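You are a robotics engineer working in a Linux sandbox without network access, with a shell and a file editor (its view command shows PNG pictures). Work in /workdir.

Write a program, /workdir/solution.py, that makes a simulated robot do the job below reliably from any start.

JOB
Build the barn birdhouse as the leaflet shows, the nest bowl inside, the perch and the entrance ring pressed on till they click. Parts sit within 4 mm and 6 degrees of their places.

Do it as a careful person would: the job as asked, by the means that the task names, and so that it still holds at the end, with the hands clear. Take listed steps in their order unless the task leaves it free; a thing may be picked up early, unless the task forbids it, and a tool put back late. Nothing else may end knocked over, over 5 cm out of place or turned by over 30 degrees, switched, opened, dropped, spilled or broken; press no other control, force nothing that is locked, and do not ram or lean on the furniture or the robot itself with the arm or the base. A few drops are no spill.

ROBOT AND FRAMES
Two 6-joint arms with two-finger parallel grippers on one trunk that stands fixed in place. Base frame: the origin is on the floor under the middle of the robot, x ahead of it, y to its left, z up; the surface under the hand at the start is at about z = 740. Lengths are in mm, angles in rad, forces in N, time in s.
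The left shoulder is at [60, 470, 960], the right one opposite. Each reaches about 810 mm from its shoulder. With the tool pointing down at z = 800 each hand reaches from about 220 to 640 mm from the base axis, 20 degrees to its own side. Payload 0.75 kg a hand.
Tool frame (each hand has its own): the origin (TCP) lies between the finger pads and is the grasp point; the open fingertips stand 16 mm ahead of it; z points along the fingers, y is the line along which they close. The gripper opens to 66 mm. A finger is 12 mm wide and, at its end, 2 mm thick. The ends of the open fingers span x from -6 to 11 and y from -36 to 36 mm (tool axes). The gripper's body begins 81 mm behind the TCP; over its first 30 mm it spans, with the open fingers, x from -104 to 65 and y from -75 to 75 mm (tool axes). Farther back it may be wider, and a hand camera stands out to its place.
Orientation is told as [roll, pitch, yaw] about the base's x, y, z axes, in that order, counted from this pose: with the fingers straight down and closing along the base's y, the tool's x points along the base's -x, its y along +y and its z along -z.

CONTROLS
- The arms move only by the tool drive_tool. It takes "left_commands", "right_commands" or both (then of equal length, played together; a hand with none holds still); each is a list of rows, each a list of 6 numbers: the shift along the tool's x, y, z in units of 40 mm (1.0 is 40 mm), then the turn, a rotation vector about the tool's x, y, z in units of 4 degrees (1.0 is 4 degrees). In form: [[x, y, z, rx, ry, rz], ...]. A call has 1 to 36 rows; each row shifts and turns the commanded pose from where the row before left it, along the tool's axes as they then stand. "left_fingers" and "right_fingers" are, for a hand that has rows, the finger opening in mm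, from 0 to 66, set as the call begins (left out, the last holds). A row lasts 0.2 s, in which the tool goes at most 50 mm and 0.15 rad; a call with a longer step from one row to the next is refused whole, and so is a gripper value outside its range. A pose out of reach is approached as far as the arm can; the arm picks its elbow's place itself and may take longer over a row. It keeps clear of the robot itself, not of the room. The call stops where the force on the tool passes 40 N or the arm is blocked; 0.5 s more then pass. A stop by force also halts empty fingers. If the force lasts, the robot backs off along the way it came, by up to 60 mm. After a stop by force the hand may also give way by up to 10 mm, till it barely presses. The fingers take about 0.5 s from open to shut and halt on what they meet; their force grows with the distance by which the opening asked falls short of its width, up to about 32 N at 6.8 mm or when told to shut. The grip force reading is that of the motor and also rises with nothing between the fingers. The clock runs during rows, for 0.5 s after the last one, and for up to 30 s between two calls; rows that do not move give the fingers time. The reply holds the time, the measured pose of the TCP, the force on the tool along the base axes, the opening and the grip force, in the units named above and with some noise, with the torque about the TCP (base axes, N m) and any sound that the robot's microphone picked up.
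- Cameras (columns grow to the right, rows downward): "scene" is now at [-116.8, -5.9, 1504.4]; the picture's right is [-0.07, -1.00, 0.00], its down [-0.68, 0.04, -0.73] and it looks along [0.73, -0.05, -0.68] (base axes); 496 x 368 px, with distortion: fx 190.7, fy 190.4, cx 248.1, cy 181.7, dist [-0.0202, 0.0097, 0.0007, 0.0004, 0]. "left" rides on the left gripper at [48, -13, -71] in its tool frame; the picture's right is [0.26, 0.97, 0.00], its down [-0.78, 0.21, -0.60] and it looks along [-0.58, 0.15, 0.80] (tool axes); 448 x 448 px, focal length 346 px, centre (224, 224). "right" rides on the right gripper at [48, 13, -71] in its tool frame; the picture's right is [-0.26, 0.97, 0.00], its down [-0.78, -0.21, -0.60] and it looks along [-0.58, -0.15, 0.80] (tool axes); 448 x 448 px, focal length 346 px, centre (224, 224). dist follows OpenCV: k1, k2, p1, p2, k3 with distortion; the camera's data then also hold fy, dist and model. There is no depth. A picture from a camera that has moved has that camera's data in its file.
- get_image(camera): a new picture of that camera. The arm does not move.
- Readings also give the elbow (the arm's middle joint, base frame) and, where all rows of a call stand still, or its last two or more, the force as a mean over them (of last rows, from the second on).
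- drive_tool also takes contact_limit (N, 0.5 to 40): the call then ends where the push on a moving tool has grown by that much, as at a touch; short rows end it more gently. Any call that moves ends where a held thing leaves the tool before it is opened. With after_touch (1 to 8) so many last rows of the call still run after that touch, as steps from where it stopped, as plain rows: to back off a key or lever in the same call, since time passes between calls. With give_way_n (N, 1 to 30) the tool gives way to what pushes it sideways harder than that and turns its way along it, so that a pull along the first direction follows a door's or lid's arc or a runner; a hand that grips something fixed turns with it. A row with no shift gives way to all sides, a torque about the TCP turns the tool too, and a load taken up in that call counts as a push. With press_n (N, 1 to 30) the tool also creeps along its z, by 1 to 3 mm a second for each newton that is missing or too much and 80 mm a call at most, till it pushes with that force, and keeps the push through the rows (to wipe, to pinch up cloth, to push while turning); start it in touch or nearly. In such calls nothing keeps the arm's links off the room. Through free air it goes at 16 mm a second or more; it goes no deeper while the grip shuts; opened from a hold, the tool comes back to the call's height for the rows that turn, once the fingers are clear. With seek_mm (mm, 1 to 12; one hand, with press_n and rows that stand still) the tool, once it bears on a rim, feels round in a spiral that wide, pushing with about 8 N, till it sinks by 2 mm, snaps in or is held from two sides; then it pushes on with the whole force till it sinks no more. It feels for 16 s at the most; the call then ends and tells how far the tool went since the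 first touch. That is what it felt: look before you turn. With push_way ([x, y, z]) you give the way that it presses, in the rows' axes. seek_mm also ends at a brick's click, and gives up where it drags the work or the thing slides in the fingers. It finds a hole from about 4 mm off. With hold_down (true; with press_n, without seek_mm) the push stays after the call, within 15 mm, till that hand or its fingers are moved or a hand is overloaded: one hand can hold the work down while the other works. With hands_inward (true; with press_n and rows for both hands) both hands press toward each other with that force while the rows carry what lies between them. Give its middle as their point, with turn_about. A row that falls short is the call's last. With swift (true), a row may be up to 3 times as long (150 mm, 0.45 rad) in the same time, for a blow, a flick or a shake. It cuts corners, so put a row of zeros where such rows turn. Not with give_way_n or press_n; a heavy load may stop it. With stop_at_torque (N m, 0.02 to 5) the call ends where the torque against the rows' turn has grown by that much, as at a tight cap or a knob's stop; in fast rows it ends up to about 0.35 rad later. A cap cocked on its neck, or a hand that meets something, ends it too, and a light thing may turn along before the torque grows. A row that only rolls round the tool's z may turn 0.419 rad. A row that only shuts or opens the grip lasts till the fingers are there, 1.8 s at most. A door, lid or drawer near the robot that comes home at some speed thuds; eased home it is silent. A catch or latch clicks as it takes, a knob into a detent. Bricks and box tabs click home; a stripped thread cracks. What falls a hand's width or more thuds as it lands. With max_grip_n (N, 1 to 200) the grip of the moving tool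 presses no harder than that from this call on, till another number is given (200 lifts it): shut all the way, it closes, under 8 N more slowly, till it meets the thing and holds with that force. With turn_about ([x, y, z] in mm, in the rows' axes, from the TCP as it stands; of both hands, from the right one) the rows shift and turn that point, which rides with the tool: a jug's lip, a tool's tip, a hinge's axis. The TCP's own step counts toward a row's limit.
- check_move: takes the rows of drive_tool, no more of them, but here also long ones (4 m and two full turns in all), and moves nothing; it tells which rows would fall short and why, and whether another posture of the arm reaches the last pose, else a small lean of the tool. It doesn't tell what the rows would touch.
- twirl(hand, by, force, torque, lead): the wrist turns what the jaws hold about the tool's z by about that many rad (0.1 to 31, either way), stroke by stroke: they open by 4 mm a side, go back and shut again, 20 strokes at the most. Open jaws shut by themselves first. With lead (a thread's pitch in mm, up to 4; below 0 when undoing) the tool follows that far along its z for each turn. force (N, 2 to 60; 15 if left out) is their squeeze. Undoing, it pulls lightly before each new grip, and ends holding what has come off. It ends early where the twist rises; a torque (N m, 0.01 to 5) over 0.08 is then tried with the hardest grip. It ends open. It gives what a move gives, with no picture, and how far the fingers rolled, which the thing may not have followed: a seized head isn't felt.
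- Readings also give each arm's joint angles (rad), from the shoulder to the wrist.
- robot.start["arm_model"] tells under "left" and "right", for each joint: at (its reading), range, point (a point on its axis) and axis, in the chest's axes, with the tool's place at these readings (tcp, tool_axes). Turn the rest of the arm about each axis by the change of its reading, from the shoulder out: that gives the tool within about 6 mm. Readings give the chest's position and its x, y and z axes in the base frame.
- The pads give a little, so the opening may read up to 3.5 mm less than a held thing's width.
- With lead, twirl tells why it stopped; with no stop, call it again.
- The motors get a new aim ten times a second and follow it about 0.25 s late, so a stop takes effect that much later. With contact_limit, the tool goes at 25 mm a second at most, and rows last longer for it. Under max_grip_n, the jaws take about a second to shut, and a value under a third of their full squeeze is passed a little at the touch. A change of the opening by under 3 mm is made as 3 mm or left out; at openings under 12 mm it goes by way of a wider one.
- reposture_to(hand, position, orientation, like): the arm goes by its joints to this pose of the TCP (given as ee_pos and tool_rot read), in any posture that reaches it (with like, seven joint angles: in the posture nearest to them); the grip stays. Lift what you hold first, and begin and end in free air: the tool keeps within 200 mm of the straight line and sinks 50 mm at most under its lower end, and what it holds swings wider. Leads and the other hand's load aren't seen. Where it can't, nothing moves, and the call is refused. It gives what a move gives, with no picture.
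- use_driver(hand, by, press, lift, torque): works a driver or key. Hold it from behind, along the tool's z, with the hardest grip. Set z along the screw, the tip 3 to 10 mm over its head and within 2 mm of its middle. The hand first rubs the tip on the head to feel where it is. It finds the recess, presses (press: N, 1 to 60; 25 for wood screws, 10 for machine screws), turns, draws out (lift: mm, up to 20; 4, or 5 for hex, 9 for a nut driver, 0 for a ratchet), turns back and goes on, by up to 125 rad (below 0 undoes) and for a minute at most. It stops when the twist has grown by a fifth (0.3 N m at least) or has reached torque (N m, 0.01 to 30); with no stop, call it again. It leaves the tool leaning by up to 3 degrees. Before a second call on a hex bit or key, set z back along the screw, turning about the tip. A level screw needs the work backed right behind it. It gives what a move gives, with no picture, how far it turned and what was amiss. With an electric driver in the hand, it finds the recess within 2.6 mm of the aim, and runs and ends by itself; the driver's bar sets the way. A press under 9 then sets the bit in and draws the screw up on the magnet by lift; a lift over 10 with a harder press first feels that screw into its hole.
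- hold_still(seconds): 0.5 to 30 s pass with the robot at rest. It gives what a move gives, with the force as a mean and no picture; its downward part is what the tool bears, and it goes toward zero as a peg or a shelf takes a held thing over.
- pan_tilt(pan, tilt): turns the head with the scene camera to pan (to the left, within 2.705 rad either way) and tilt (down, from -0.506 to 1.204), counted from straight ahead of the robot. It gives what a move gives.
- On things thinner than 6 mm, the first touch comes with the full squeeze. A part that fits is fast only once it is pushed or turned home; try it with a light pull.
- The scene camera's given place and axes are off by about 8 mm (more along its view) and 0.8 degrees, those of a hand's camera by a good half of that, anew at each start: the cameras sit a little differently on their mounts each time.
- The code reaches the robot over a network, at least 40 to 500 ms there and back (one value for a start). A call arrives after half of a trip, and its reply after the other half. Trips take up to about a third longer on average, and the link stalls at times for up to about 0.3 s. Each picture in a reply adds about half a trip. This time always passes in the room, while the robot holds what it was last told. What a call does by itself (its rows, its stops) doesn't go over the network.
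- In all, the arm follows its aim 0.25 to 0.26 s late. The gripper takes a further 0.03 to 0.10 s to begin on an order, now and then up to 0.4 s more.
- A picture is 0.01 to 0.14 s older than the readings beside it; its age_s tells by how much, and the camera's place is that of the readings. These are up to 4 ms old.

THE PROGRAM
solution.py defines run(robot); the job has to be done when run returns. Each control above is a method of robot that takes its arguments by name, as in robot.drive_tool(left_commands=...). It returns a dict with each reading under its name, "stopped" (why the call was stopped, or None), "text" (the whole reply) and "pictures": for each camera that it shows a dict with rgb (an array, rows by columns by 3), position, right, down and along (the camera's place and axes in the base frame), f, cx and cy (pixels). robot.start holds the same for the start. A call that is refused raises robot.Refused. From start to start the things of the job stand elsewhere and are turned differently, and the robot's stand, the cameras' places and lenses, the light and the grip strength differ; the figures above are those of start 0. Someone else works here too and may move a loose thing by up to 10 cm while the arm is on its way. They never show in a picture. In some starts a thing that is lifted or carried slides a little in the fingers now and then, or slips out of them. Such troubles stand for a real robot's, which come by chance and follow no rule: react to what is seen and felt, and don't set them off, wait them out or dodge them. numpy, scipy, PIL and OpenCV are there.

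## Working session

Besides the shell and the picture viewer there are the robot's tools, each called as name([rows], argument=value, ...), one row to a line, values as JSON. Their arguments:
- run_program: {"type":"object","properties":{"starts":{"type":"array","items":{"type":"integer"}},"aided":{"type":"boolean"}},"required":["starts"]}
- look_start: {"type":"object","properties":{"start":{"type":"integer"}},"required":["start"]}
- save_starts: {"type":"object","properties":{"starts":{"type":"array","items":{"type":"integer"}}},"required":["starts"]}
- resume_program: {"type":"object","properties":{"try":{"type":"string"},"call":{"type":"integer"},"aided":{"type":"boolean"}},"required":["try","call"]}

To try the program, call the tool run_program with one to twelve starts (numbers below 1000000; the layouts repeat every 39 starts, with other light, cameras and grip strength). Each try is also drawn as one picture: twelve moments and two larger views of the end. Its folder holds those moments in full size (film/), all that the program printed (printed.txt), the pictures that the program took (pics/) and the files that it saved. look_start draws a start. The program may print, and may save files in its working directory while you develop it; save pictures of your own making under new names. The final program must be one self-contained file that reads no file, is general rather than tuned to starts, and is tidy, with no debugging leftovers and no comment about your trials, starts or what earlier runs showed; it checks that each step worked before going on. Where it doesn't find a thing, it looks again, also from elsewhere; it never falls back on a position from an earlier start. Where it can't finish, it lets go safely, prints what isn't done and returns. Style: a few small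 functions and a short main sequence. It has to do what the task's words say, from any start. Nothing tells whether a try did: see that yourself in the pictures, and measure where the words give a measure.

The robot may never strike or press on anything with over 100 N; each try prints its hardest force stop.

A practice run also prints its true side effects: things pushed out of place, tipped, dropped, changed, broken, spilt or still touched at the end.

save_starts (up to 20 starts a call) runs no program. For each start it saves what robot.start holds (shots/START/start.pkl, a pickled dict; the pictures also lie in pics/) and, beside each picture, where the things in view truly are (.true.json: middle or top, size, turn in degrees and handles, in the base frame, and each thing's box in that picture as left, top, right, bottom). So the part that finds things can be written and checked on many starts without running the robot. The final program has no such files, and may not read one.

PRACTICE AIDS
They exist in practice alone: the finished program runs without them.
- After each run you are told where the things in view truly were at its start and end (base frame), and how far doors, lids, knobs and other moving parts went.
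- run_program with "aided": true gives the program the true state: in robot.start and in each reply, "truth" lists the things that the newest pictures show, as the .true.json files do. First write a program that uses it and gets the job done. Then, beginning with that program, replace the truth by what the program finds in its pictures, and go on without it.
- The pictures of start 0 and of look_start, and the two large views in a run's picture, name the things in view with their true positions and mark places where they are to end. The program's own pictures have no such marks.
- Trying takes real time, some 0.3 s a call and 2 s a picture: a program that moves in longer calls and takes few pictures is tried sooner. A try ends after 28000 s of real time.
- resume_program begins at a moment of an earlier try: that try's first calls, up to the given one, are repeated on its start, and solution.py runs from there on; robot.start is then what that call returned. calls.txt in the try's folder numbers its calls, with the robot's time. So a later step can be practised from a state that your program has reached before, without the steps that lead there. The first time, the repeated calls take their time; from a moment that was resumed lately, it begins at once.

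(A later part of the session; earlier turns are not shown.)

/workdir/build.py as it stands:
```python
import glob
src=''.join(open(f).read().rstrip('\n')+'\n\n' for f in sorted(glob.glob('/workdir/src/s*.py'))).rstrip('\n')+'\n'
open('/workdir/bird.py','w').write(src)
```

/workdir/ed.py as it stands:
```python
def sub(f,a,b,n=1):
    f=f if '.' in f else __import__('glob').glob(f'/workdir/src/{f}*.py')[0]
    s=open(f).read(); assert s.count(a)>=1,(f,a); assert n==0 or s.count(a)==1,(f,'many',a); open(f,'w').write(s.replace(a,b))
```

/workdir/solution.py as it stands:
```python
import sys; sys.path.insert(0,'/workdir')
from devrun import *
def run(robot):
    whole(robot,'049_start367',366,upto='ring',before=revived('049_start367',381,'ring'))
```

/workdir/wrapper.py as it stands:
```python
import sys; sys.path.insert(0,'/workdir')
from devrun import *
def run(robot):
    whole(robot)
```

```bash
cd /workdir && cat src/sa_build.py
```

```text
# ---------------------------------------------------------------- handling the parts

class Handler(Scout):
    """Picks parts up, carries them and puts them down."""

    def __init__(self, robot):
        super().__init__(robot)
        self.places, self.snapped, self.oriented, self.dropped = {}, set(), set(), set()

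    def behold(self, hand, name, scale=1):
        self.eyes.take(hand)
        self.world.slacken(name, scale)
        return self.eyes.measure(name)

    def seize(self, name, move):
        """Closes the fingers on a part."""
        world, hand, arm, part = self.world, move.hand, self.arms[move.hand], move.part

        def tool(back):
            return world.pose(name) @ move.grasp @ shift(0, 0, -back)
        world.blocked.append(tool(0))
        arm.travel(backward(hand, tool(BACK_OFF)), part.opening)
        world.blocked.pop()
        for back in (26, 17) if name == "floor" else (20, 0):
            if not self.behold(hand, name, .7):
                raise Lost(name)
            arm.glide(tool(back), 7)
        arm.settle(tool(back), 1)
        if back:
            arm.glide(tool(0), 4)
            log('      entered', to_twist(inv(tool(0)) @ arm.tool()) * [1, 1, 1, 57, 57, 57])
        if (inv(tool(0)) @ arm.tool())[2, 3] < (-5.5 if back else -3.5) or gap(tool(0), arm.tool())[0] > 7:
            world.blocked.append(tool(0))
            arm.let_go(part.opening)
            raise Trouble(f"the way to the {name} is blocked")
        width = arm.grip(0)
        log('gripped', name, width, to_twist(inv(tool(0)) @ arm.tool()) * [1, 1, 1, 57, 57, 57])
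        if abs(width - part.width + 1) > 5:
            world.blocked.append(tool(0))
            arm.let_go(part.opening)
            raise Trouble(f"the fingers missed the {name}")
        self.move, self.source = move, world.pose(name, "board")
        askew = to_twist(shift(-PAD) @ inv(tool(0)) @ arm.tool() @ shift(PAD)) * [1, 0, 1, 0, 1, 0]
        world.put(name, hand, inv(move.grasp @ about(PAD, to_pose(askew))), spread(.8, .8))
        arm.load, arm.unladen = name, arm.sag
        self.eyes.fallen.discard(name)

    def pick(self, name, move):
        world, hand, arm, part = self.world, move.hand, self.arms[move.hand], move.part
        out = (world.pose("floor") @ part.mouth)[:3, 2] if world.parent[name] == "floor" else Z
        self.arms[OTHER[hand]].park()
        self.seize(name, move)
        if name == "floor":
            arm.sag = arm.sag + LADEN
            arm.follow(skid(world, hand, arm.carried()), free=False)
            log('skid', arm.joints())
        arm.glide(shift(out * part.lift) @ arm.tool(), 5, free=False)
        self.check_hold(hand, name, 2)
        log('in hand', name, world.opening[hand], to_twist(shift(-PAD) @ world.pose(name, hand) @ move.grasp @ shift(PAD)) * [1, 1, 1, 57, 57, 57])

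    def pass_on(self, name, placing):
        """Gives the held part to the other hand, in a grasp that suits the ease of placing it."""
        (joints, move), giver, opening = passing(self.world, name, placing), self.arms[self.move.hand], self.move.part.opening
        self.arms[move.hand].park()
        giver.travel(joints)
        self.check_hold(giver.hand, name, 2)
        self.seize(name, move)
        self.source = RACKED.get(name, shift(-100, 200 * np.sign(SHOULDER[move.hand][1]), 0))
        giver.let_go(opening)
        giver.park()
        self.check_hold(move.hand, name, 2)

    def check_hold(self, hand, name, scale=1):
        """Measures the held part. One that was picked up as it lay may be hidden by the fingers."""
        if self.world.opening[hand] < 3 or not self.behold(hand, name, scale) and self.move.part is PARTS[name]:
            raise Lost(name)

    def let_go(self, hand, name):
        self.arms[hand].let_go(self.move.part.opening - 4 * (name == "floor"))

    def lower(self, hand, name, frame, look=True):
        """Stands the held part at a pose."""
        arm, above = self.arms[hand], 7 + 12 * (name in RACKED)

        def tool(height):
            return shift(0, 0, height) @ frame @ inv(self.world.pose(name, hand))
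        arm.travel(backward(hand, tool(PARTS[name].lift)))
        if look:
            self.check_hold(hand, name)
        arm.glide(tool(above), 7)
        arm.settle(tool(above), 2)
        arm.glide(tool(-5 if name == "floor" else -3), 2, free=False)

    def regrip(self, hand, name):
        """Stands a part that has slid in the fingers where it came from, and takes hold of it anew."""
        world, arm = self.world, self.arms[hand]
        if name in LOOSE:
            return self.set_down(hand, name, world.pose("board") @ self.source)
        self.lower(hand, name, world.pose("board") @ self.source)
        self.check_hold(hand, name, 2)
        tool = world.pose(name) @ self.move.grasp
        arm.grip(PARTS[name].width + 8)
        arm.glide(tool, 3)
        arm.settle(tool, 1.5)
        arm.grip(0)
        world.put(name, hand, inv(self.move.grasp), spread(1.5, 1.5))
        arm.glide(shift(Z * PARTS[name].lift) @ arm.tool(), 5, free=False)
        self.check_hold(hand, name, 2)

    def set_down(self, hand, name, frame):
        world = self.world
        self.lower(hand, name, frame)
        log('set down', to_twist(inv(frame) @ world.pose(name)) * [1, 1, 1, 57, 57, 57])
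        reached = world.pose(name)
        if reached[2, 3] > frame[2, 3] + 8:
            self.arms[hand].glide(shift(0, 0, 30) @ self.arms[hand].tool(), 5)
            raise Trouble(f"something lies where the {name} is to stand")
        yaw = np.degrees(to_twist(reached @ inv(frame))[5])
        self.eyes.rest(name, shift(reached[:2, 3], frame[2, 3]) @ spin(Z, yaw) @ pose(frame[:3, :3]), 2.5, 2.5)
        self.let_go(hand, name)
        if not self.behold(hand, name):
            raise Lost(name)

    def shift_aside(self, name, site):
        """Moves a loose part to where it is better taken. False if there is no such move."""
        move = relay(self.world, name, site)
        if move:
            log('relay', name, move.hand, move.ease, move.stands[0][:3, 3])
            self.pick(name, move)
            self.put_aside(move)
        return bool(move)

    def put_aside(self, move):
        """Sets the held part down at its new stand; after a trouble, at its old one."""
        move.stands.reverse()
        self.set_down(move.hand, self.arms[move.hand].load, move.stands[-1])

    def turn_over(self, name, site):
        """Gives the held part to the other hand, to be set down with its other face up where both hands reach it."""
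        world, hand = self.world, self.move.hand
        stand = max(resting_places(world, name, LOOSE[name][2][0], site, 16),
                    key=lambda frame: ease(world, name, frame).max((1, 2)).min())
        world.put(name, hand, world.pose(name, hand) @ spin(X, 180), spread(.8, .8))
        self.pass_on(name, ease(world, name, stand))
        self.move.stands = [stand @ self.move.turn]

    def behind(self, name):
        """How far behind the board's back edge a part lies."""
        return carry(self.world.pose(name, "board"), HULLS[name])[:, 0].min() - 170

    def rake(self, name, way):
        """Slides a part along a way with a fingertip on its top: on the near end if it lies behind the board."""
        frame, (low, high) = self.world.pose(name), SHAPES[name].boxes[0]
        hand, axis = self.nearer(frame[:3, 3]), np.abs(frame[2, :3]).argmax()
        arm, top = self.arms[hand], carry(frame, HULLS[name][HULLS[name][:, axis] == (high if frame[2, axis] > 0 else low)[axis]])
        if self.behind(name) > 25:
            top = top[norm(top - top[norm(top - SHOULDER[hand], axis=1).argmin()], axis=1) < 32]
        touch = inv(frame) @ touching(self.world, hand, name, top.mean(0), -Z, way=way)
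        arm.travel(backward(hand, self.world.pose(name) @ touch @ shift(0, 0, -BACK_OFF - 15)), 30)
        if not self.behold(hand, name):
            raise Lost(name)
        touch = self.world.pose(name) @ touch
        arm.glide(shift(Z * 8) @ touch, 7, 0)
        arm.settle(shift(Z * 8) @ touch, 2)
        stroke = [*np.linspace(Z * 4, -Z * 12, 5), *np.linspace(-Z * 12, way - Z * 12, 14)]
        arm.follow(backward(hand, [shift(step) @ touch for step in stroke]), free=False)
        log('raked', way, (arm.tool() - touch)[:3, 3])
        with contextlib.suppress(Trouble):
            arm.glide(shift(Z * 40) @ arm.tool(), 7)
        self.refind(name)

    def drag(self, hand, grasp, way):
        """Slides the board over the table by one of its racks."""
        world, arm = self.world, self.arms[hand]

        def tool(back):
            return world.pose("board") @ grasp @ shift(0, 0, -back)
        self.arms[OTHER[hand]].park()
        arm.travel(backward(hand, tool(BACK_OFF)), RACK_OPENING)
        self.eyes.take(hand)
        self.eyes.measure_all(world.known())
        arm.glide(tool(0), 7)
        arm.settle(tool(0), 1.5)
        if abs(arm.grip(0) - 24) < 4:
            point = carry(arm.tool(), PAD)
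            with contextlib.suppress(Trouble):
                arm.haul(way)
            self.follow_board(point, (carry(arm.tool(), PAD) - point) * [1, 1, 0])
        arm.let_go(RACK_OPENING)
        self.locate_board(hand)

    def follow_board(self, point, moved):
        """Notes that a point of the board has moved; pulled off its middle, the board turns as well."""
        board = self.world.pose("board")
        lever = (point - board[:3, 3]) * [1, 1, 0]
        yaw = np.degrees(np.cross(lever, moved)[2] / (lever @ lever + 230 ** 2))
        log('board moved', moved, yaw)
        move = adjoint(inv(board) @ shift(point))
        cover = move @ spread((3, 3, .2), (.1, .1, 2)) @ move.T
        self.world.put("board", None, shift(moved) @ about(point, spin(Z, yaw)) @ board, cover)

    def locate_board(self, hand):
        """Measures the board anew by the house and by what else stands on it."""
        point = self.world.pose("floor")[:3, 3]
        for slant in (1, .3, 2):
            wish = unit(unit((point - SHOULDER[hand]) * [1, 1, 0]) * slant - Z)
            if self.watch(hand, point, 280, wish, ignore=SHAPES) and (self.eyes.measure("floor") or self.eyes.spot("floor")):
                self.eyes.measure_all(self.world.known())
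                return log('board', to_twist(self.world.pose('board')) * [1, 1, 1, 57, 57, 57])
        raise Trouble("the floor is not to be seen")

    def splay(self):
        """How much farther apart the gables' tops are than their feet."""
        return np.subtract(*[carry(self.world.pose(name, "floor"), Z * NOTCH)[1] for name in GABLES]) - 108

    def square_up(self):
        """Leans the gables, which the beam's friction keeps splayed, against the walls: by a fingertip or a held panel's end."""
        world, touches = self.world, {}

        def tool(hand, depth):
            touch, inward = touches[hand]
            return world.pose("floor") @ shift(inward * depth) @ touch
        self.park()
        for hand, name, inward in zip(HANDS, GABLES, (-Y, Y)):
            arm = self.arms[hand]
            if arm.load:
                touch = shift(-inward * 134 - Z * 15) @ PARTS[arm.load].place @ self.move.turn @ world.pose(hand, arm.load)
            else:
                touch = touching(world, hand, name, Z * 96 - X * 38 - inward * 58, inward, world.pose("floor"))
            touches[hand] = touch, inward
            arm.travel(backward(hand, tool(hand, -40)), 0)
            self.eyes.take(hand)
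            self.eyes.measure_all(["floor", name])
            arm.glide(tool(hand, -9), 8)
            arm.settle(tool(hand, -9), 1)
        for hand, arm in self.arms.items():
            arm.follow(backward(hand, [tool(hand, depth) for depth in np.linspace(-8, 2, 8)]), free=False)
            log('nudge', hand, to_twist(inv(world.pose('floor', None)) @ arm.tool() @ inv(touches[hand][0]))[:3], (world.pose(hand, 'floor') - touches[hand][0])[:3, 3])
        for hand, arm in self.arms.items():
            arm.glide(tool(hand, -40), 8)
        for name in [*GABLES, "beam"]:
            world.put(name, "floor", self.places[name], world.slack(name) * 2)

    def clinch(self, name, hand, fitting=None):
        """Squeezes the perch or the ring home, with one finger behind the gable. True at its snap."""
        arm, (opening, width), grasp = self.arms[hand], PINCHES[name][2:], pinching(self.world, name, hand)
        clear, reached, heard = (148 - grasp[2, 3]) / -grasp[2, 2], opening, ""

        def tool(back):
            return self.world.pose("floor") @ grasp @ shift(0, 0, -back)
        arm.travel(backward(hand, tool(clear)), opening)
        if not self.behold(hand, "floor") | self.eyes.measure("front gable"):
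            raise Lost("floor")
        with contextlib.suppress(Trouble):
            arm.glide(tool(3), 7)
            arm.settle(tool(3), 1.2)
            arm.glide(tool(0), 1.5, free=False)
            if norm((inv(tool(0)) @ arm.tool())[:3, 3] * [1, .6, .7]) < 4:
                reached, heard = arm.grip(width - 12), arm.heard
                log('clinch', hand, grasp[:3, 2], reached, heard, arm.reply[hand + '_gripper_force'], to_twist(inv(tool(0)) @ arm.tool()) * [1, 1, 1, 57, 57, 57])
            if fitting and abs(reached - width) < 3 and not SNAP.search(heard):
                heard = fitting.rock(tool(0)[:3, 2])
        if SNAP.search(heard):
            self.snapped.add(name)
        else:
            self.world.blocked.append(tool(0))
        arm.grip(opening)
        arm.glide(tool(clear), 8)
        self.world.slacken("floor", 2)
        if reached < width - 5 and name not in self.snapped:
            raise Lost(name)
        return name in self.snapped


SNAP = re.compile("snap|click")
PECKS = [(0, 0), (0, 0), (0, .6), (0, -.6), (.6, 0), (-.6, 0), (0, 1.2), (0, -1.2)]
# For parts that go in by one edge first: the sides that edge may be on, and stations (mm to that side, mm up, tilt).
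INTO_SLOT = [(-2, 2, 10), (-2, -3, 10), (2, -3.5, 10), (2, -4, 0), (.6, -7, 0)]
HOOKS = {"flower gable": ([Y], INTO_SLOT), "front gable": ([-Y], INTO_SLOT),
         "beam": ([X, -X], [(-3, 2, 18), (-3, -4, 18), (1.8, -4, 18), (1.8, -4, 0), (.6, -7, 0)]),
         "ring": ([Y], [(2, 1, 8), (2, -2.5, 8), (-1.5, -3, 8), (-1.2, -4, 2), (-.5, -5.5, 1)])}


class Fitting:
    """Brings a held part to its place. Motions are told in the mouth's frame, from where the part begins to enter."""

    def __init__(self, builder, name):
        self.builder, self.world, self.name, self.part = builder, builder.world, name, PARTS[name]
        self.hand, self.place = builder.move.hand, self.part.place @ builder.move.turn
        self.arm, self.cameras, self.hosts = builder.arms[self.hand], [self.hand], HOSTS.get(name, ["floor"])
        self.tip = inv(self.place) @ self.part.mouth @ shift(0, 0, -self.part.depth)
        self.hold = self.world.pose(name, self.hand) @ self.tip
        self.weights = np.r_[1, 1, .3, np.maximum(self.part.half[::-1] * .5, 12), max(self.part.half.max() * .8, 12)]
< truncated lines 295-387 >
... side[0], motions))
        value, _, motions = max(options)
        log('hook', [round(option[0], 1) for option in options])
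        if value > 0:
            self.hover(motions[0], .8)
            self.slide(motions[1:])
        return value > 0

    def enter(self):
        """Gets the part's end into its mouth: by hooking it, by straight tries a little apart, and by feeling round."""
        for attempt, aim in enumerate(PECKS):
            self.sight()
            if not (self.name in HOOKS and (attempt % 2 == 0 or self.name == "ring") and self.hook()):
                self.hover(shift(aim, 1.8), .5)
                self.slide([shift(aim, z) for z in np.linspace(1, -3.5, 6)], short=True)
            for radius in (1.3, 2.3)[:attempt // 3 if self.name in (*GABLES, *ROOF, "perch") else attempt + 1]:
                if self.sunk() < 1.4:
                    self.slide(self.circling(radius, -3.5))
            if self.sunk() >= 1.4:
                return
            self.arm.glide(self.tool(shift(0, 0, 6)), 3)
            if "panel" in self.name and attempt and self.builder.splay() > 1.9:
                break
        raise Trouble(f"the {self.name} does not go in")

    def seat(self):
        """Slides the part home, or as far as it goes before its snap."""
        depth = self.part.depth - 2 * (self.name in PINCHES)
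        for radius, beyond in ((0, 1), (1, 2), (1.8, 4), (2.5, 6)):
            if self.sunk() > depth - (2.4 if self.name in ROOF else radius * .9 if self.name == "perch" else 1.6):
                return
            zs = np.linspace(min(self.reached()[2, 3], -3.5), -depth - beyond, 8)
            self.slide([shift(0, 0, z) for z in zs] + (self.circling(radius, zs[-1]) if radius else []))
            if self.sunk() < .5:
                break
        if self.sunk() < depth / 2:
            raise Trouble(f"the {self.name} sticks")

    def rock(self, way):
        """Presses in the rim that lies along a way, while the other hand squeezes the near one. Gives what is heard."""
        far, self.arm.heard = unit(way @ self.mouth()[:3, :3] * [1, 1, 0]), ""
        for push, tilt in ((3, 2), (6, 4), (10, 4), (0, 0)):
            if tilt == 0 or not SNAP.search(self.arm.heard):
                motion = shift(0, 0, -self.part.depth - push) @ about(-24 * far, spin(np.cross(Z, far), tilt))
                self.arm.glide(self.tool(motion), 3, free=False)
                log('rock', push, tilt, self.arm.heard, self.world.opening, to_twist(self.reached()) * [1, 1, 1, 57, 57, 57])
        return self.arm.heard

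    def straighten(self):
        """Draws a leaning roof back over the floor's middle by the part that sits on it."""
        for gain in (1, 1.5, 2):
            lean = (self.world.pose(self.name, "floor") - self.place)[1, 3]
            log('lean', round(lean, 1), [round((self.world.pose(g, 'floor') @ shift(0, 0, 125))[1, 3], 1) for g in GABLES])
            if abs(lean) < 1.5:
                return
            self.slide([shift(0, -lean * gain * share, -self.part.depth) for share in (.3, .6, 1)])

    def release(self):
        """Lets go of the part; of the loosely seated perch, before the arm eases off."""
        offset = to_twist(inv(self.place) @ self.world.pose(self.name, "floor"))
        self.world.put(self.name, "floor", self.place, spread(1.5, 1.5), offset * .7)
        self.builder.places[self.name] = self.place
        if self.name == "perch":
            self.arm.follow([self.arm.aim] * 2, self.part.opening, free=False)
        self.builder.let_go(self.hand, self.name)
        self.sight()


class Builder(Handler):
    """Works through the leaflet, taking up each part from the state that it is in."""

    def site(self):
        """Where the floor is, or is to go: near enough for both arms, the path toward the right one."""
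        if "floor" in self.places:
            return self.world.pose("floor")
        board = self.world.pose("board")
        return shift(carry(board, (-98, 12 - board[1, 3], 26)))

    def in_the_way(self, name):
        world, site = self.world, self.site()
        plot = inv([site @ shift(0, -10, 0)]), np.array([[80, 90, 100]])
        near = distances(carry(world.pose(name), HULLS[name]), plot).min()
        return near < 12 or near < 60 and mounting(world, name, site).ease < 2

    def misplaced(self, name):
        if name == "floor" or name in self.snapped:
            return False
        part, frame = PARTS[name], self.world.pose(name, "floor")
        middle = shift(SHAPES[name].boxes[0].mean(0))
        mm, degrees = min([gap(frame @ like @ middle, part.place @ middle) for like in part.alike], key=lambda miss: miss[1])
        if len(part.alike) > 4:
            degrees = np.degrees(np.arccos(np.clip(frame[:3, 2] @ part.place[:3, 2], -1, 1)))
        log('off', name, round(mm, 1), round(degrees, 1))
        return (mm > 4.7 or degrees > 8) if name in PINCHES else (mm > 3.2 or degrees > 5)

    def at_the_brink(self, name):
        return carry(self.world.pose(name, "board"), HULLS[name])[:, 0].min() < -168

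    def clear_of(self, hinders):
        """Moves one loose part that hinders aside. True if none does."""
        for name in SMALL:
            if name in self.world.parent and name not in self.places and hinders(name):
                if not self.shift_aside(name, self.site()):
                    raise Trouble(f"the {name} is in the way")
                return False
        return True

    def racks(self, side):
        """The empty racks on one side of the board, or else all of them."""
        names = [name for name in RACKED if RACKED[name][1, 3] * side > 0]
        return [name for name in names if name in self.places] or names

    def drawn(self, side):
        """How far one side of the board has come from where it was."""
        return carry(self.world.pose("board"), Y * side * 220) - carry(self.world.home, Y * side * 220)

    def draw_nearer(self, name, mm):
        """Works toward drawing the board nearer on a part's side. False if it can come no nearer."""
        side = np.sign(self.world.pose(name, "board")[1, 3])
        helps = (self.world.parent[name] == "board" or -5 < self.behind(name) < 55) and norm(self.drawn(side)) < 70
        hold = helps and handle(self.world, self.racks(side), -X * mm)
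        if hold and self.clear_of(self.at_the_brink):
            self.drag(*hold, -X * mm)
        return bool(hold)

    def fetch(self, name):
        """Picks a part up, or first moves it or the board to where it is better taken."""
        toppled = name in TOPPLED and self.world.pose(name)[2, 2] < .9 or name in self.eyes.fallen & {*LEANT}
        if name in ("perch", "hat") and name not in self.oriented and not toppled:
            self.orient_hat() if name == "hat" else self.orient_perch()
            self.oriented.add(name)
        move = mounting(self.world, name, self.site())
        log('plan', name, move.hand, round(move.ease, 1), 'z', move.grasp[:3, 2])
        if name in LOOSE and move.ease < min(move.best, 1) and self.shift_aside(name, self.site()):
            return
        if toppled and move.ease <= 1:
            move = raising(self.world, name)
            log('raising', name, move.hand, round(move.ease, 1), 'z', (self.world.pose(name) @ move.grasp)[:3, 2])
            lying = name == "beam" or name in RACKED and abs(self.world.pose(name)[2, 1]) > .85
            if move.ease < 0 and lying and (way := sliding(self.world, name)) is not None:
                return self.rake(name, way)
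        if move.ease < (-.5 if name in LOOSE else 1.5) and self.draw_nearer(name, 50 if move.ease < -10 else 28):
            return
        if move.ease < 1 and self.behind(name) > 25:
            return self.rake(name, -X * min(self.behind(name) - 2, 70))
        if move.ease < -1.5:
            raise Trouble(f"the {name} is out of reach")
        self.pick(name, move)

    def return_board(self):
        """Pushes the board back if it was drawn far."""
        for _ in range(4):
            side = max((1, -1), key=lambda side: norm(self.drawn(side)))
            way = -self.drawn(side) * [1, 1, 0]
            hold = norm(way) > 36 and handle(self.world, self.racks(side), way)
            if not hold:
                break
            self.drag(*hold, way)
        if norm(self.drawn(0)) > 45:
            raise Trouble("the board is not back in its place")

    def fit(self, name):
        if name == "floor":
            self.set_down(self.move.hand, name, self.site())
            self.places[name] = EYE
            return
        if "panel" in name and self.splay() > 1.6:
            self.square_up()
        fitting = self.f = Fitting(self, name)
        fitting.approach()
        if fitting.hampered():
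            fitting.arm.glide(fitting.tool(shift(0, 0, 24)), 4)
            self.arms[OTHER[fitting.hand]].park()
            return self.regrip(fitting.hand, name)
        try:
            fitting.enter()
            fitting.seat()
            if name == "ring" and not any(self.clinch(name, OTHER[fitting.hand], fitting) for _ in range(3)):
                raise Trouble("the ring did not click")
        except Trouble:
            fitting.arm.glide(fitting.tool(shift(0, 0, 24)), 4)
            raise
        if name in ROOF:
            fitting.straighten()
        fitting.release()
        log('splay', name == "beam" and self.splay())
        if name == "beam" and self.splay() > 1.3:
            self.square_up()

    def advance(self, name):
        """Takes the next step with a part. True once it is in place."""
        world = self.world
        if any(arm.load for arm in self.arms.values()) and self.move.stands:
            self.put_aside(self.move)
        elif name not in world.parent:
            raise Lost(name)
        elif world.parent[name] in HANDS and self.move.part is PARTS[name]:
            self.fit(name)
        elif world.parent[name] in HANDS:
            self.pass_on(name, ease_at_place(world, name, self.site()))
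        elif name not in self.places:
            if name != "floor" or self.clear_of(self.in_the_way):
                self.fetch(name)
        elif self.misplaced(name):
            del self.places[name]
        elif name in PINCHES and name not in self.snapped:
            self.arms["left"].park()
            if not self.clinch(name, "right"):
                raise Trouble(f"the {name} did not click")
            world.put(name, "floor", self.places[name], spread(1, 1))
        else:
            return True
        return False

    def refind(self, name):
        """Looks for a lost part: in the fingers, where it last was, and then all over the board."""
        world, holder = self.world, self.world.parent.get(name)
        if holder in HANDS:
            if world.opening[holder] > 3 and self.regard(OTHER[holder], name):
                return
            with contextlib.suppress(Trouble):
                if world.opening[holder] > 3:
                    self.lower(holder, name, world.pose("board") @ self.source, look=False)
            with contextlib.suppress(Trouble):
                self.let_go(holder, name)
        if holder in (*HANDS, "floor"):
            self.eyes.fallen.add(name)
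            self.dropped.add(name)
        if name == "floor":
            hand = self.nearer(world.pose(name)[:3, 3])
            with contextlib.suppress(Trouble):
                return self.locate_board(hand)
            self.overview([name])
            return self.locate_board(hand)
        last = [world.pose(name)[:3, 3]] if name in world.parent else []
        world.forget(name)
        self.oriented.discard(name)
        place = self.places.pop(name, PARTS[name].place)
        if last and norm(last[0] - (self.site() @ place)[:3, 3]) < 40 and self.inspect(name, "floor", place):
            self.places[name] = place
        else:
            if "panel" in name and all(norm(point[:2] - self.site()[:2, 3]) < 140 for point in last):
                self.search_roof(name)
            self.sweep([name], [np.r_[point[:2], BOARD + 15] for point in last])
            if name in RACKED and name in world.parent and not self.regard(self.nearer(world.pose(name)[:3, 3]), name):
                world.forget(name)

    def recover(self, name, trouble, afresh):
        """Finds what is lost, or starts afresh with a held part that makes no headway: a fallen ring may be the wrong way round."""
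        if isinstance(trouble, Lost):
            self.refind(trouble.name)
        elif afresh and self.world.parent.get(name) in HANDS and self.move.part is PARTS[name]:
            self.oriented.discard(name)
            self.arms[OTHER[self.move.hand]].park()
            if name == "ring" and name in self.dropped and not self.move.stands:
                return self.turn_over(name, self.site())
            self.regrip(self.move.hand, name)
            if name in LOOSE:
                self.sweep(SMALL, [self.site()[:3, 3]])

    def mount(self, name):
        troubles = 0
        for _ in range(40):
            try:
                if self.advance(name):
                    return
            except Trouble as trouble:
                print(f"{name}: {trouble}")
                log('TROUBLE', trouble)
                troubles += 1
                if troubles > 7:
                    raise
                with contextlib.suppress(Trouble):
                    self.recover(name, trouble, troubles % 2 == 0)
        raise Trouble(f"the {name} does not get to its place")

    def review(self):
        """Looks the house over from both sides. Gives the parts that are not in place."""
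        seen = {"floor", "bowl"}
        for hand in HANDS:
            self.arms[OTHER[hand]].park()
            point = carry(self.world.pose("floor"), (0, 0, 110))
            if self.watch(hand, point, 260, unit(point - SHOULDER[hand]), ignore=self.places):
                for name in self.places:
                    self.world.slacken(name)
                seen |= {name for name in self.places if name != "bowl" and self.eyes.measure(name, far=name not in seen)}
        log('review', seen)
        return [name for name in PARTS if name not in self.places or self.misplaced(name)]

    def retire(self):
        """Puts back what a hand still holds, and the board, and takes both hands away."""
        regardless = contextlib.suppress(Trouble, self.robot.Refused)
        for hand, arm in self.arms.items():
            with regardless:
                if arm.load:
                    arm.glide(shift(0, 0, 30) @ arm.tool())
                    self.set_down(hand, arm.load, self.world.pose("board") @ self.source)
            with regardless:
                if arm.load:
                    self.let_go(hand, arm.load)
        with regardless:
            if self.world.home is not None:
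                self.return_board()
        for arm in self.arms.values():
            with regardless:
                arm.park()
```

```bash
cd /workdir && cat src/sb_main.py
```

```text
def run(robot):
    builder = Builder(robot)
    try:
        builder.survey()
        for name in PARTS:
            builder.mount(name)
        builder.return_board()
        undone = builder.review()
    except (Trouble, robot.Refused) as trouble:
        print("Stopped:", trouble)
        undone = [name for name in PARTS if name not in builder.places]
    builder.retire()
    print("Not in place: " + ", ".join(undone) if undone else "The birdhouse is built.")
```

```bash
cd /workdir && sed -n 293,390p src/sa_build.py
```

```text
        self.hold = self.world.pose(name, self.hand) @ self.tip
        self.weights = np.r_[1, 1, .3, np.maximum(self.part.half[::-1] * .5, 12), max(self.part.half.max() * .8, 12)]

    def mouth(self):
        """The mouth's pose, as the parts that form it really stand."""
        frames = [self.world.pose(host) @ inv(self.builder.places[host]) for host in self.hosts]
        if len(frames) == 1:
            return frames[0] @ self.part.mouth
        ends = [carry(frame, self.part.mouth[:3, 3] + Y * y) for frame, y in zip(frames, (54, -54))]
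        return pose((self.world.pose("floor") @ self.part.mouth)[:3, :3], np.mean(ends, 0))

    def tool(self, motion):
        return self.mouth() @ motion @ inv(self.hold)

    def reached(self):
        return inv(self.mouth()) @ self.world.pose(self.name) @ self.tip

    def sunk(self):
        """How deep the part is in, at its highest corner."""
        corners = carry(self.reached(), level(rect(*self.part.half * 1.6), 0))
        depth = -corners[:, 2].max()
        return 0 if norm(corners.mean(0)[:2]) > max(3, depth * .6) else depth

    def report(self, tag):
        log(tag, to_twist(self.reached()) * [1, 1, 1, 57, 57, 57], round(self.sunk(), 1))

    def sight(self):
        """Measures the part and the house with the cameras that are on them."""
        world, eyes, seen, beside = self.world, self.builder.eyes, set(), set()
        bearing = list(dict.fromkeys(["floor", *self.hosts]))
        others = [name for name in self.builder.places if name not in [*bearing, self.name, "bowl"]]
        for name in [*bearing, *others, self.name]:
            world.slacken(name, .6 if name == "floor" else 1)
        for hand in self.cameras:
            eyes.take(hand)
            seen |= {name for name in bearing if eyes.measure(name, far=name not in seen)}
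            beside |= set(eyes.measure_all(others))
            seen |= {name for name in [self.name] if eyes.measure(name, far=name not in seen)}
        self.report('sight')
        if self.name not in seen:
            raise Lost(self.name)
        if not seen & set(bearing) and len(beside) < 2:
            raise Lost("floor")

    def hover(self, motion, within):
        self.hold = self.world.pose(self.name, self.hand) @ self.tip
        self.arm.glide(self.tool(shift(0, 0, 4) @ motion), 4)
        self.arm.settle(self.tool(motion), within, self.hold, self.weights)
        self.report('hover')

    def slide(self, motions, short=False):
        tools = np.array([self.tool(motion) for motion in motions])
        self.arm.follow(self.arm.supple(tools, self.hold, self.weights, short), free=False)
        self.report('slide')
        self.sight()

    def approach(self):
        other, point = OTHER[self.hand], carry(self.mouth(), (0, 0, 14))
        aside = np.sign(self.part.mouth[1, 3]) * (self.name in GABLES)
        self.arm.travel(backward(self.hand, self.tool(shift(0, aside * 14, 24))))
        wish = unit(unit((point - SHOULDER[other]) * [1, 1, 0]) - Z * .5) * .6
        if "panel" in self.name:
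            wish = wish * .6 - self.mouth()[:3, 2] * .7
        if self.name in PINCHES:
            wish = self.world.pose("floor")[:3, :3] @ (X - Z * .4)
        if self.name != "bowl" and self.builder.post(other, point, 200, wish, ignore=[self.name]):
            self.cameras.insert(0, other)
        self.sight()
        self.hover(shift(0, aside * 2, 6), 1.6)

    def hampered(self):
        """Whether the part has slid so far in the fingers that the hand can't bring it home."""
        slid = norm(carry(inv(self.builder.move.grasp) @ self.world.pose(self.hand, self.name), PAD) - PAD)
        joints = backward(self.hand, self.tool(shift(0, 0, -self.part.depth)))
        clear = Room(self.world, self.hand, [self.name]).clearance(joints, self.part.width)[0]
        log('hampered?', round(slid, 1), round(clear, 1), round(leeway(joints), 2))
        return slid > 16 or slid > 4 and (clear < -1 or leeway(joints) < -.05)

    def circling(self, radius, z):
        """A rubbing motion. On the roof it keeps across the ridge, as the gables would tilt along it."""
        angles, twist = np.linspace(0, 4 * np.pi, 20), radius / max(self.part.half.max(), 25)
        sizes = np.minimum(angles / np.pi, 1) * np.minimum(4 - angles / np.pi, 1)
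        return [shift(radius * size * np.cos(angle), radius * size * np.sin(angle) * (self.name not in ROOF), z)
                @ spin(Z, np.degrees(twist * size * np.sin(angle * 1.5)) * .7) for angle, size in zip(angles, sizes)]

    def hook(self):
        """Tilts one edge into the mouth, draws it against the rim and swings the part on. False if there is no room."""
        (sides, stations), options = HOOKS[self.name], []
        rows = np.vstack([np.linspace(first, second, 4, False) for first, second in zip(stations, stations[1:])])
        room = Room(self.world, self.hand, SHAPES)
        for side in sides:
            edge = side * (self.part.half @ np.abs(side[:2]))
            motions = [shift(side * mm + Z * z) @ about(edge, spin(np.cross(Z, side), tilt)) for mm, z, tilt in rows]
            joints = backward(self.hand, [self.tool(motion) for motion in motions])
            options.append((min(leeway(joints).min() * 100 + 4, room.clearance(joints, 20).min() - 6), side[0], motions))
        value, _, motions = max(options)
        log('hook', [round(option[0], 1) for option in options])
        if value > 0:
```

```bash
cd /workdir && cp -r src src_c16 && python - <<'E'
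from ed import sub
sub('sa','for push, tilt in ((3, 2), (6, 4), (10, 4), (0, 0)):','for push, tilt in ((3, 2), (5, 3), (0, 0)):')
sub('sa','fitting) for _ in range(3)):','fitting) for _ in range(2)):')
E
python build.py && cp wrapper.py solution.py
```

```text
(no output)
```

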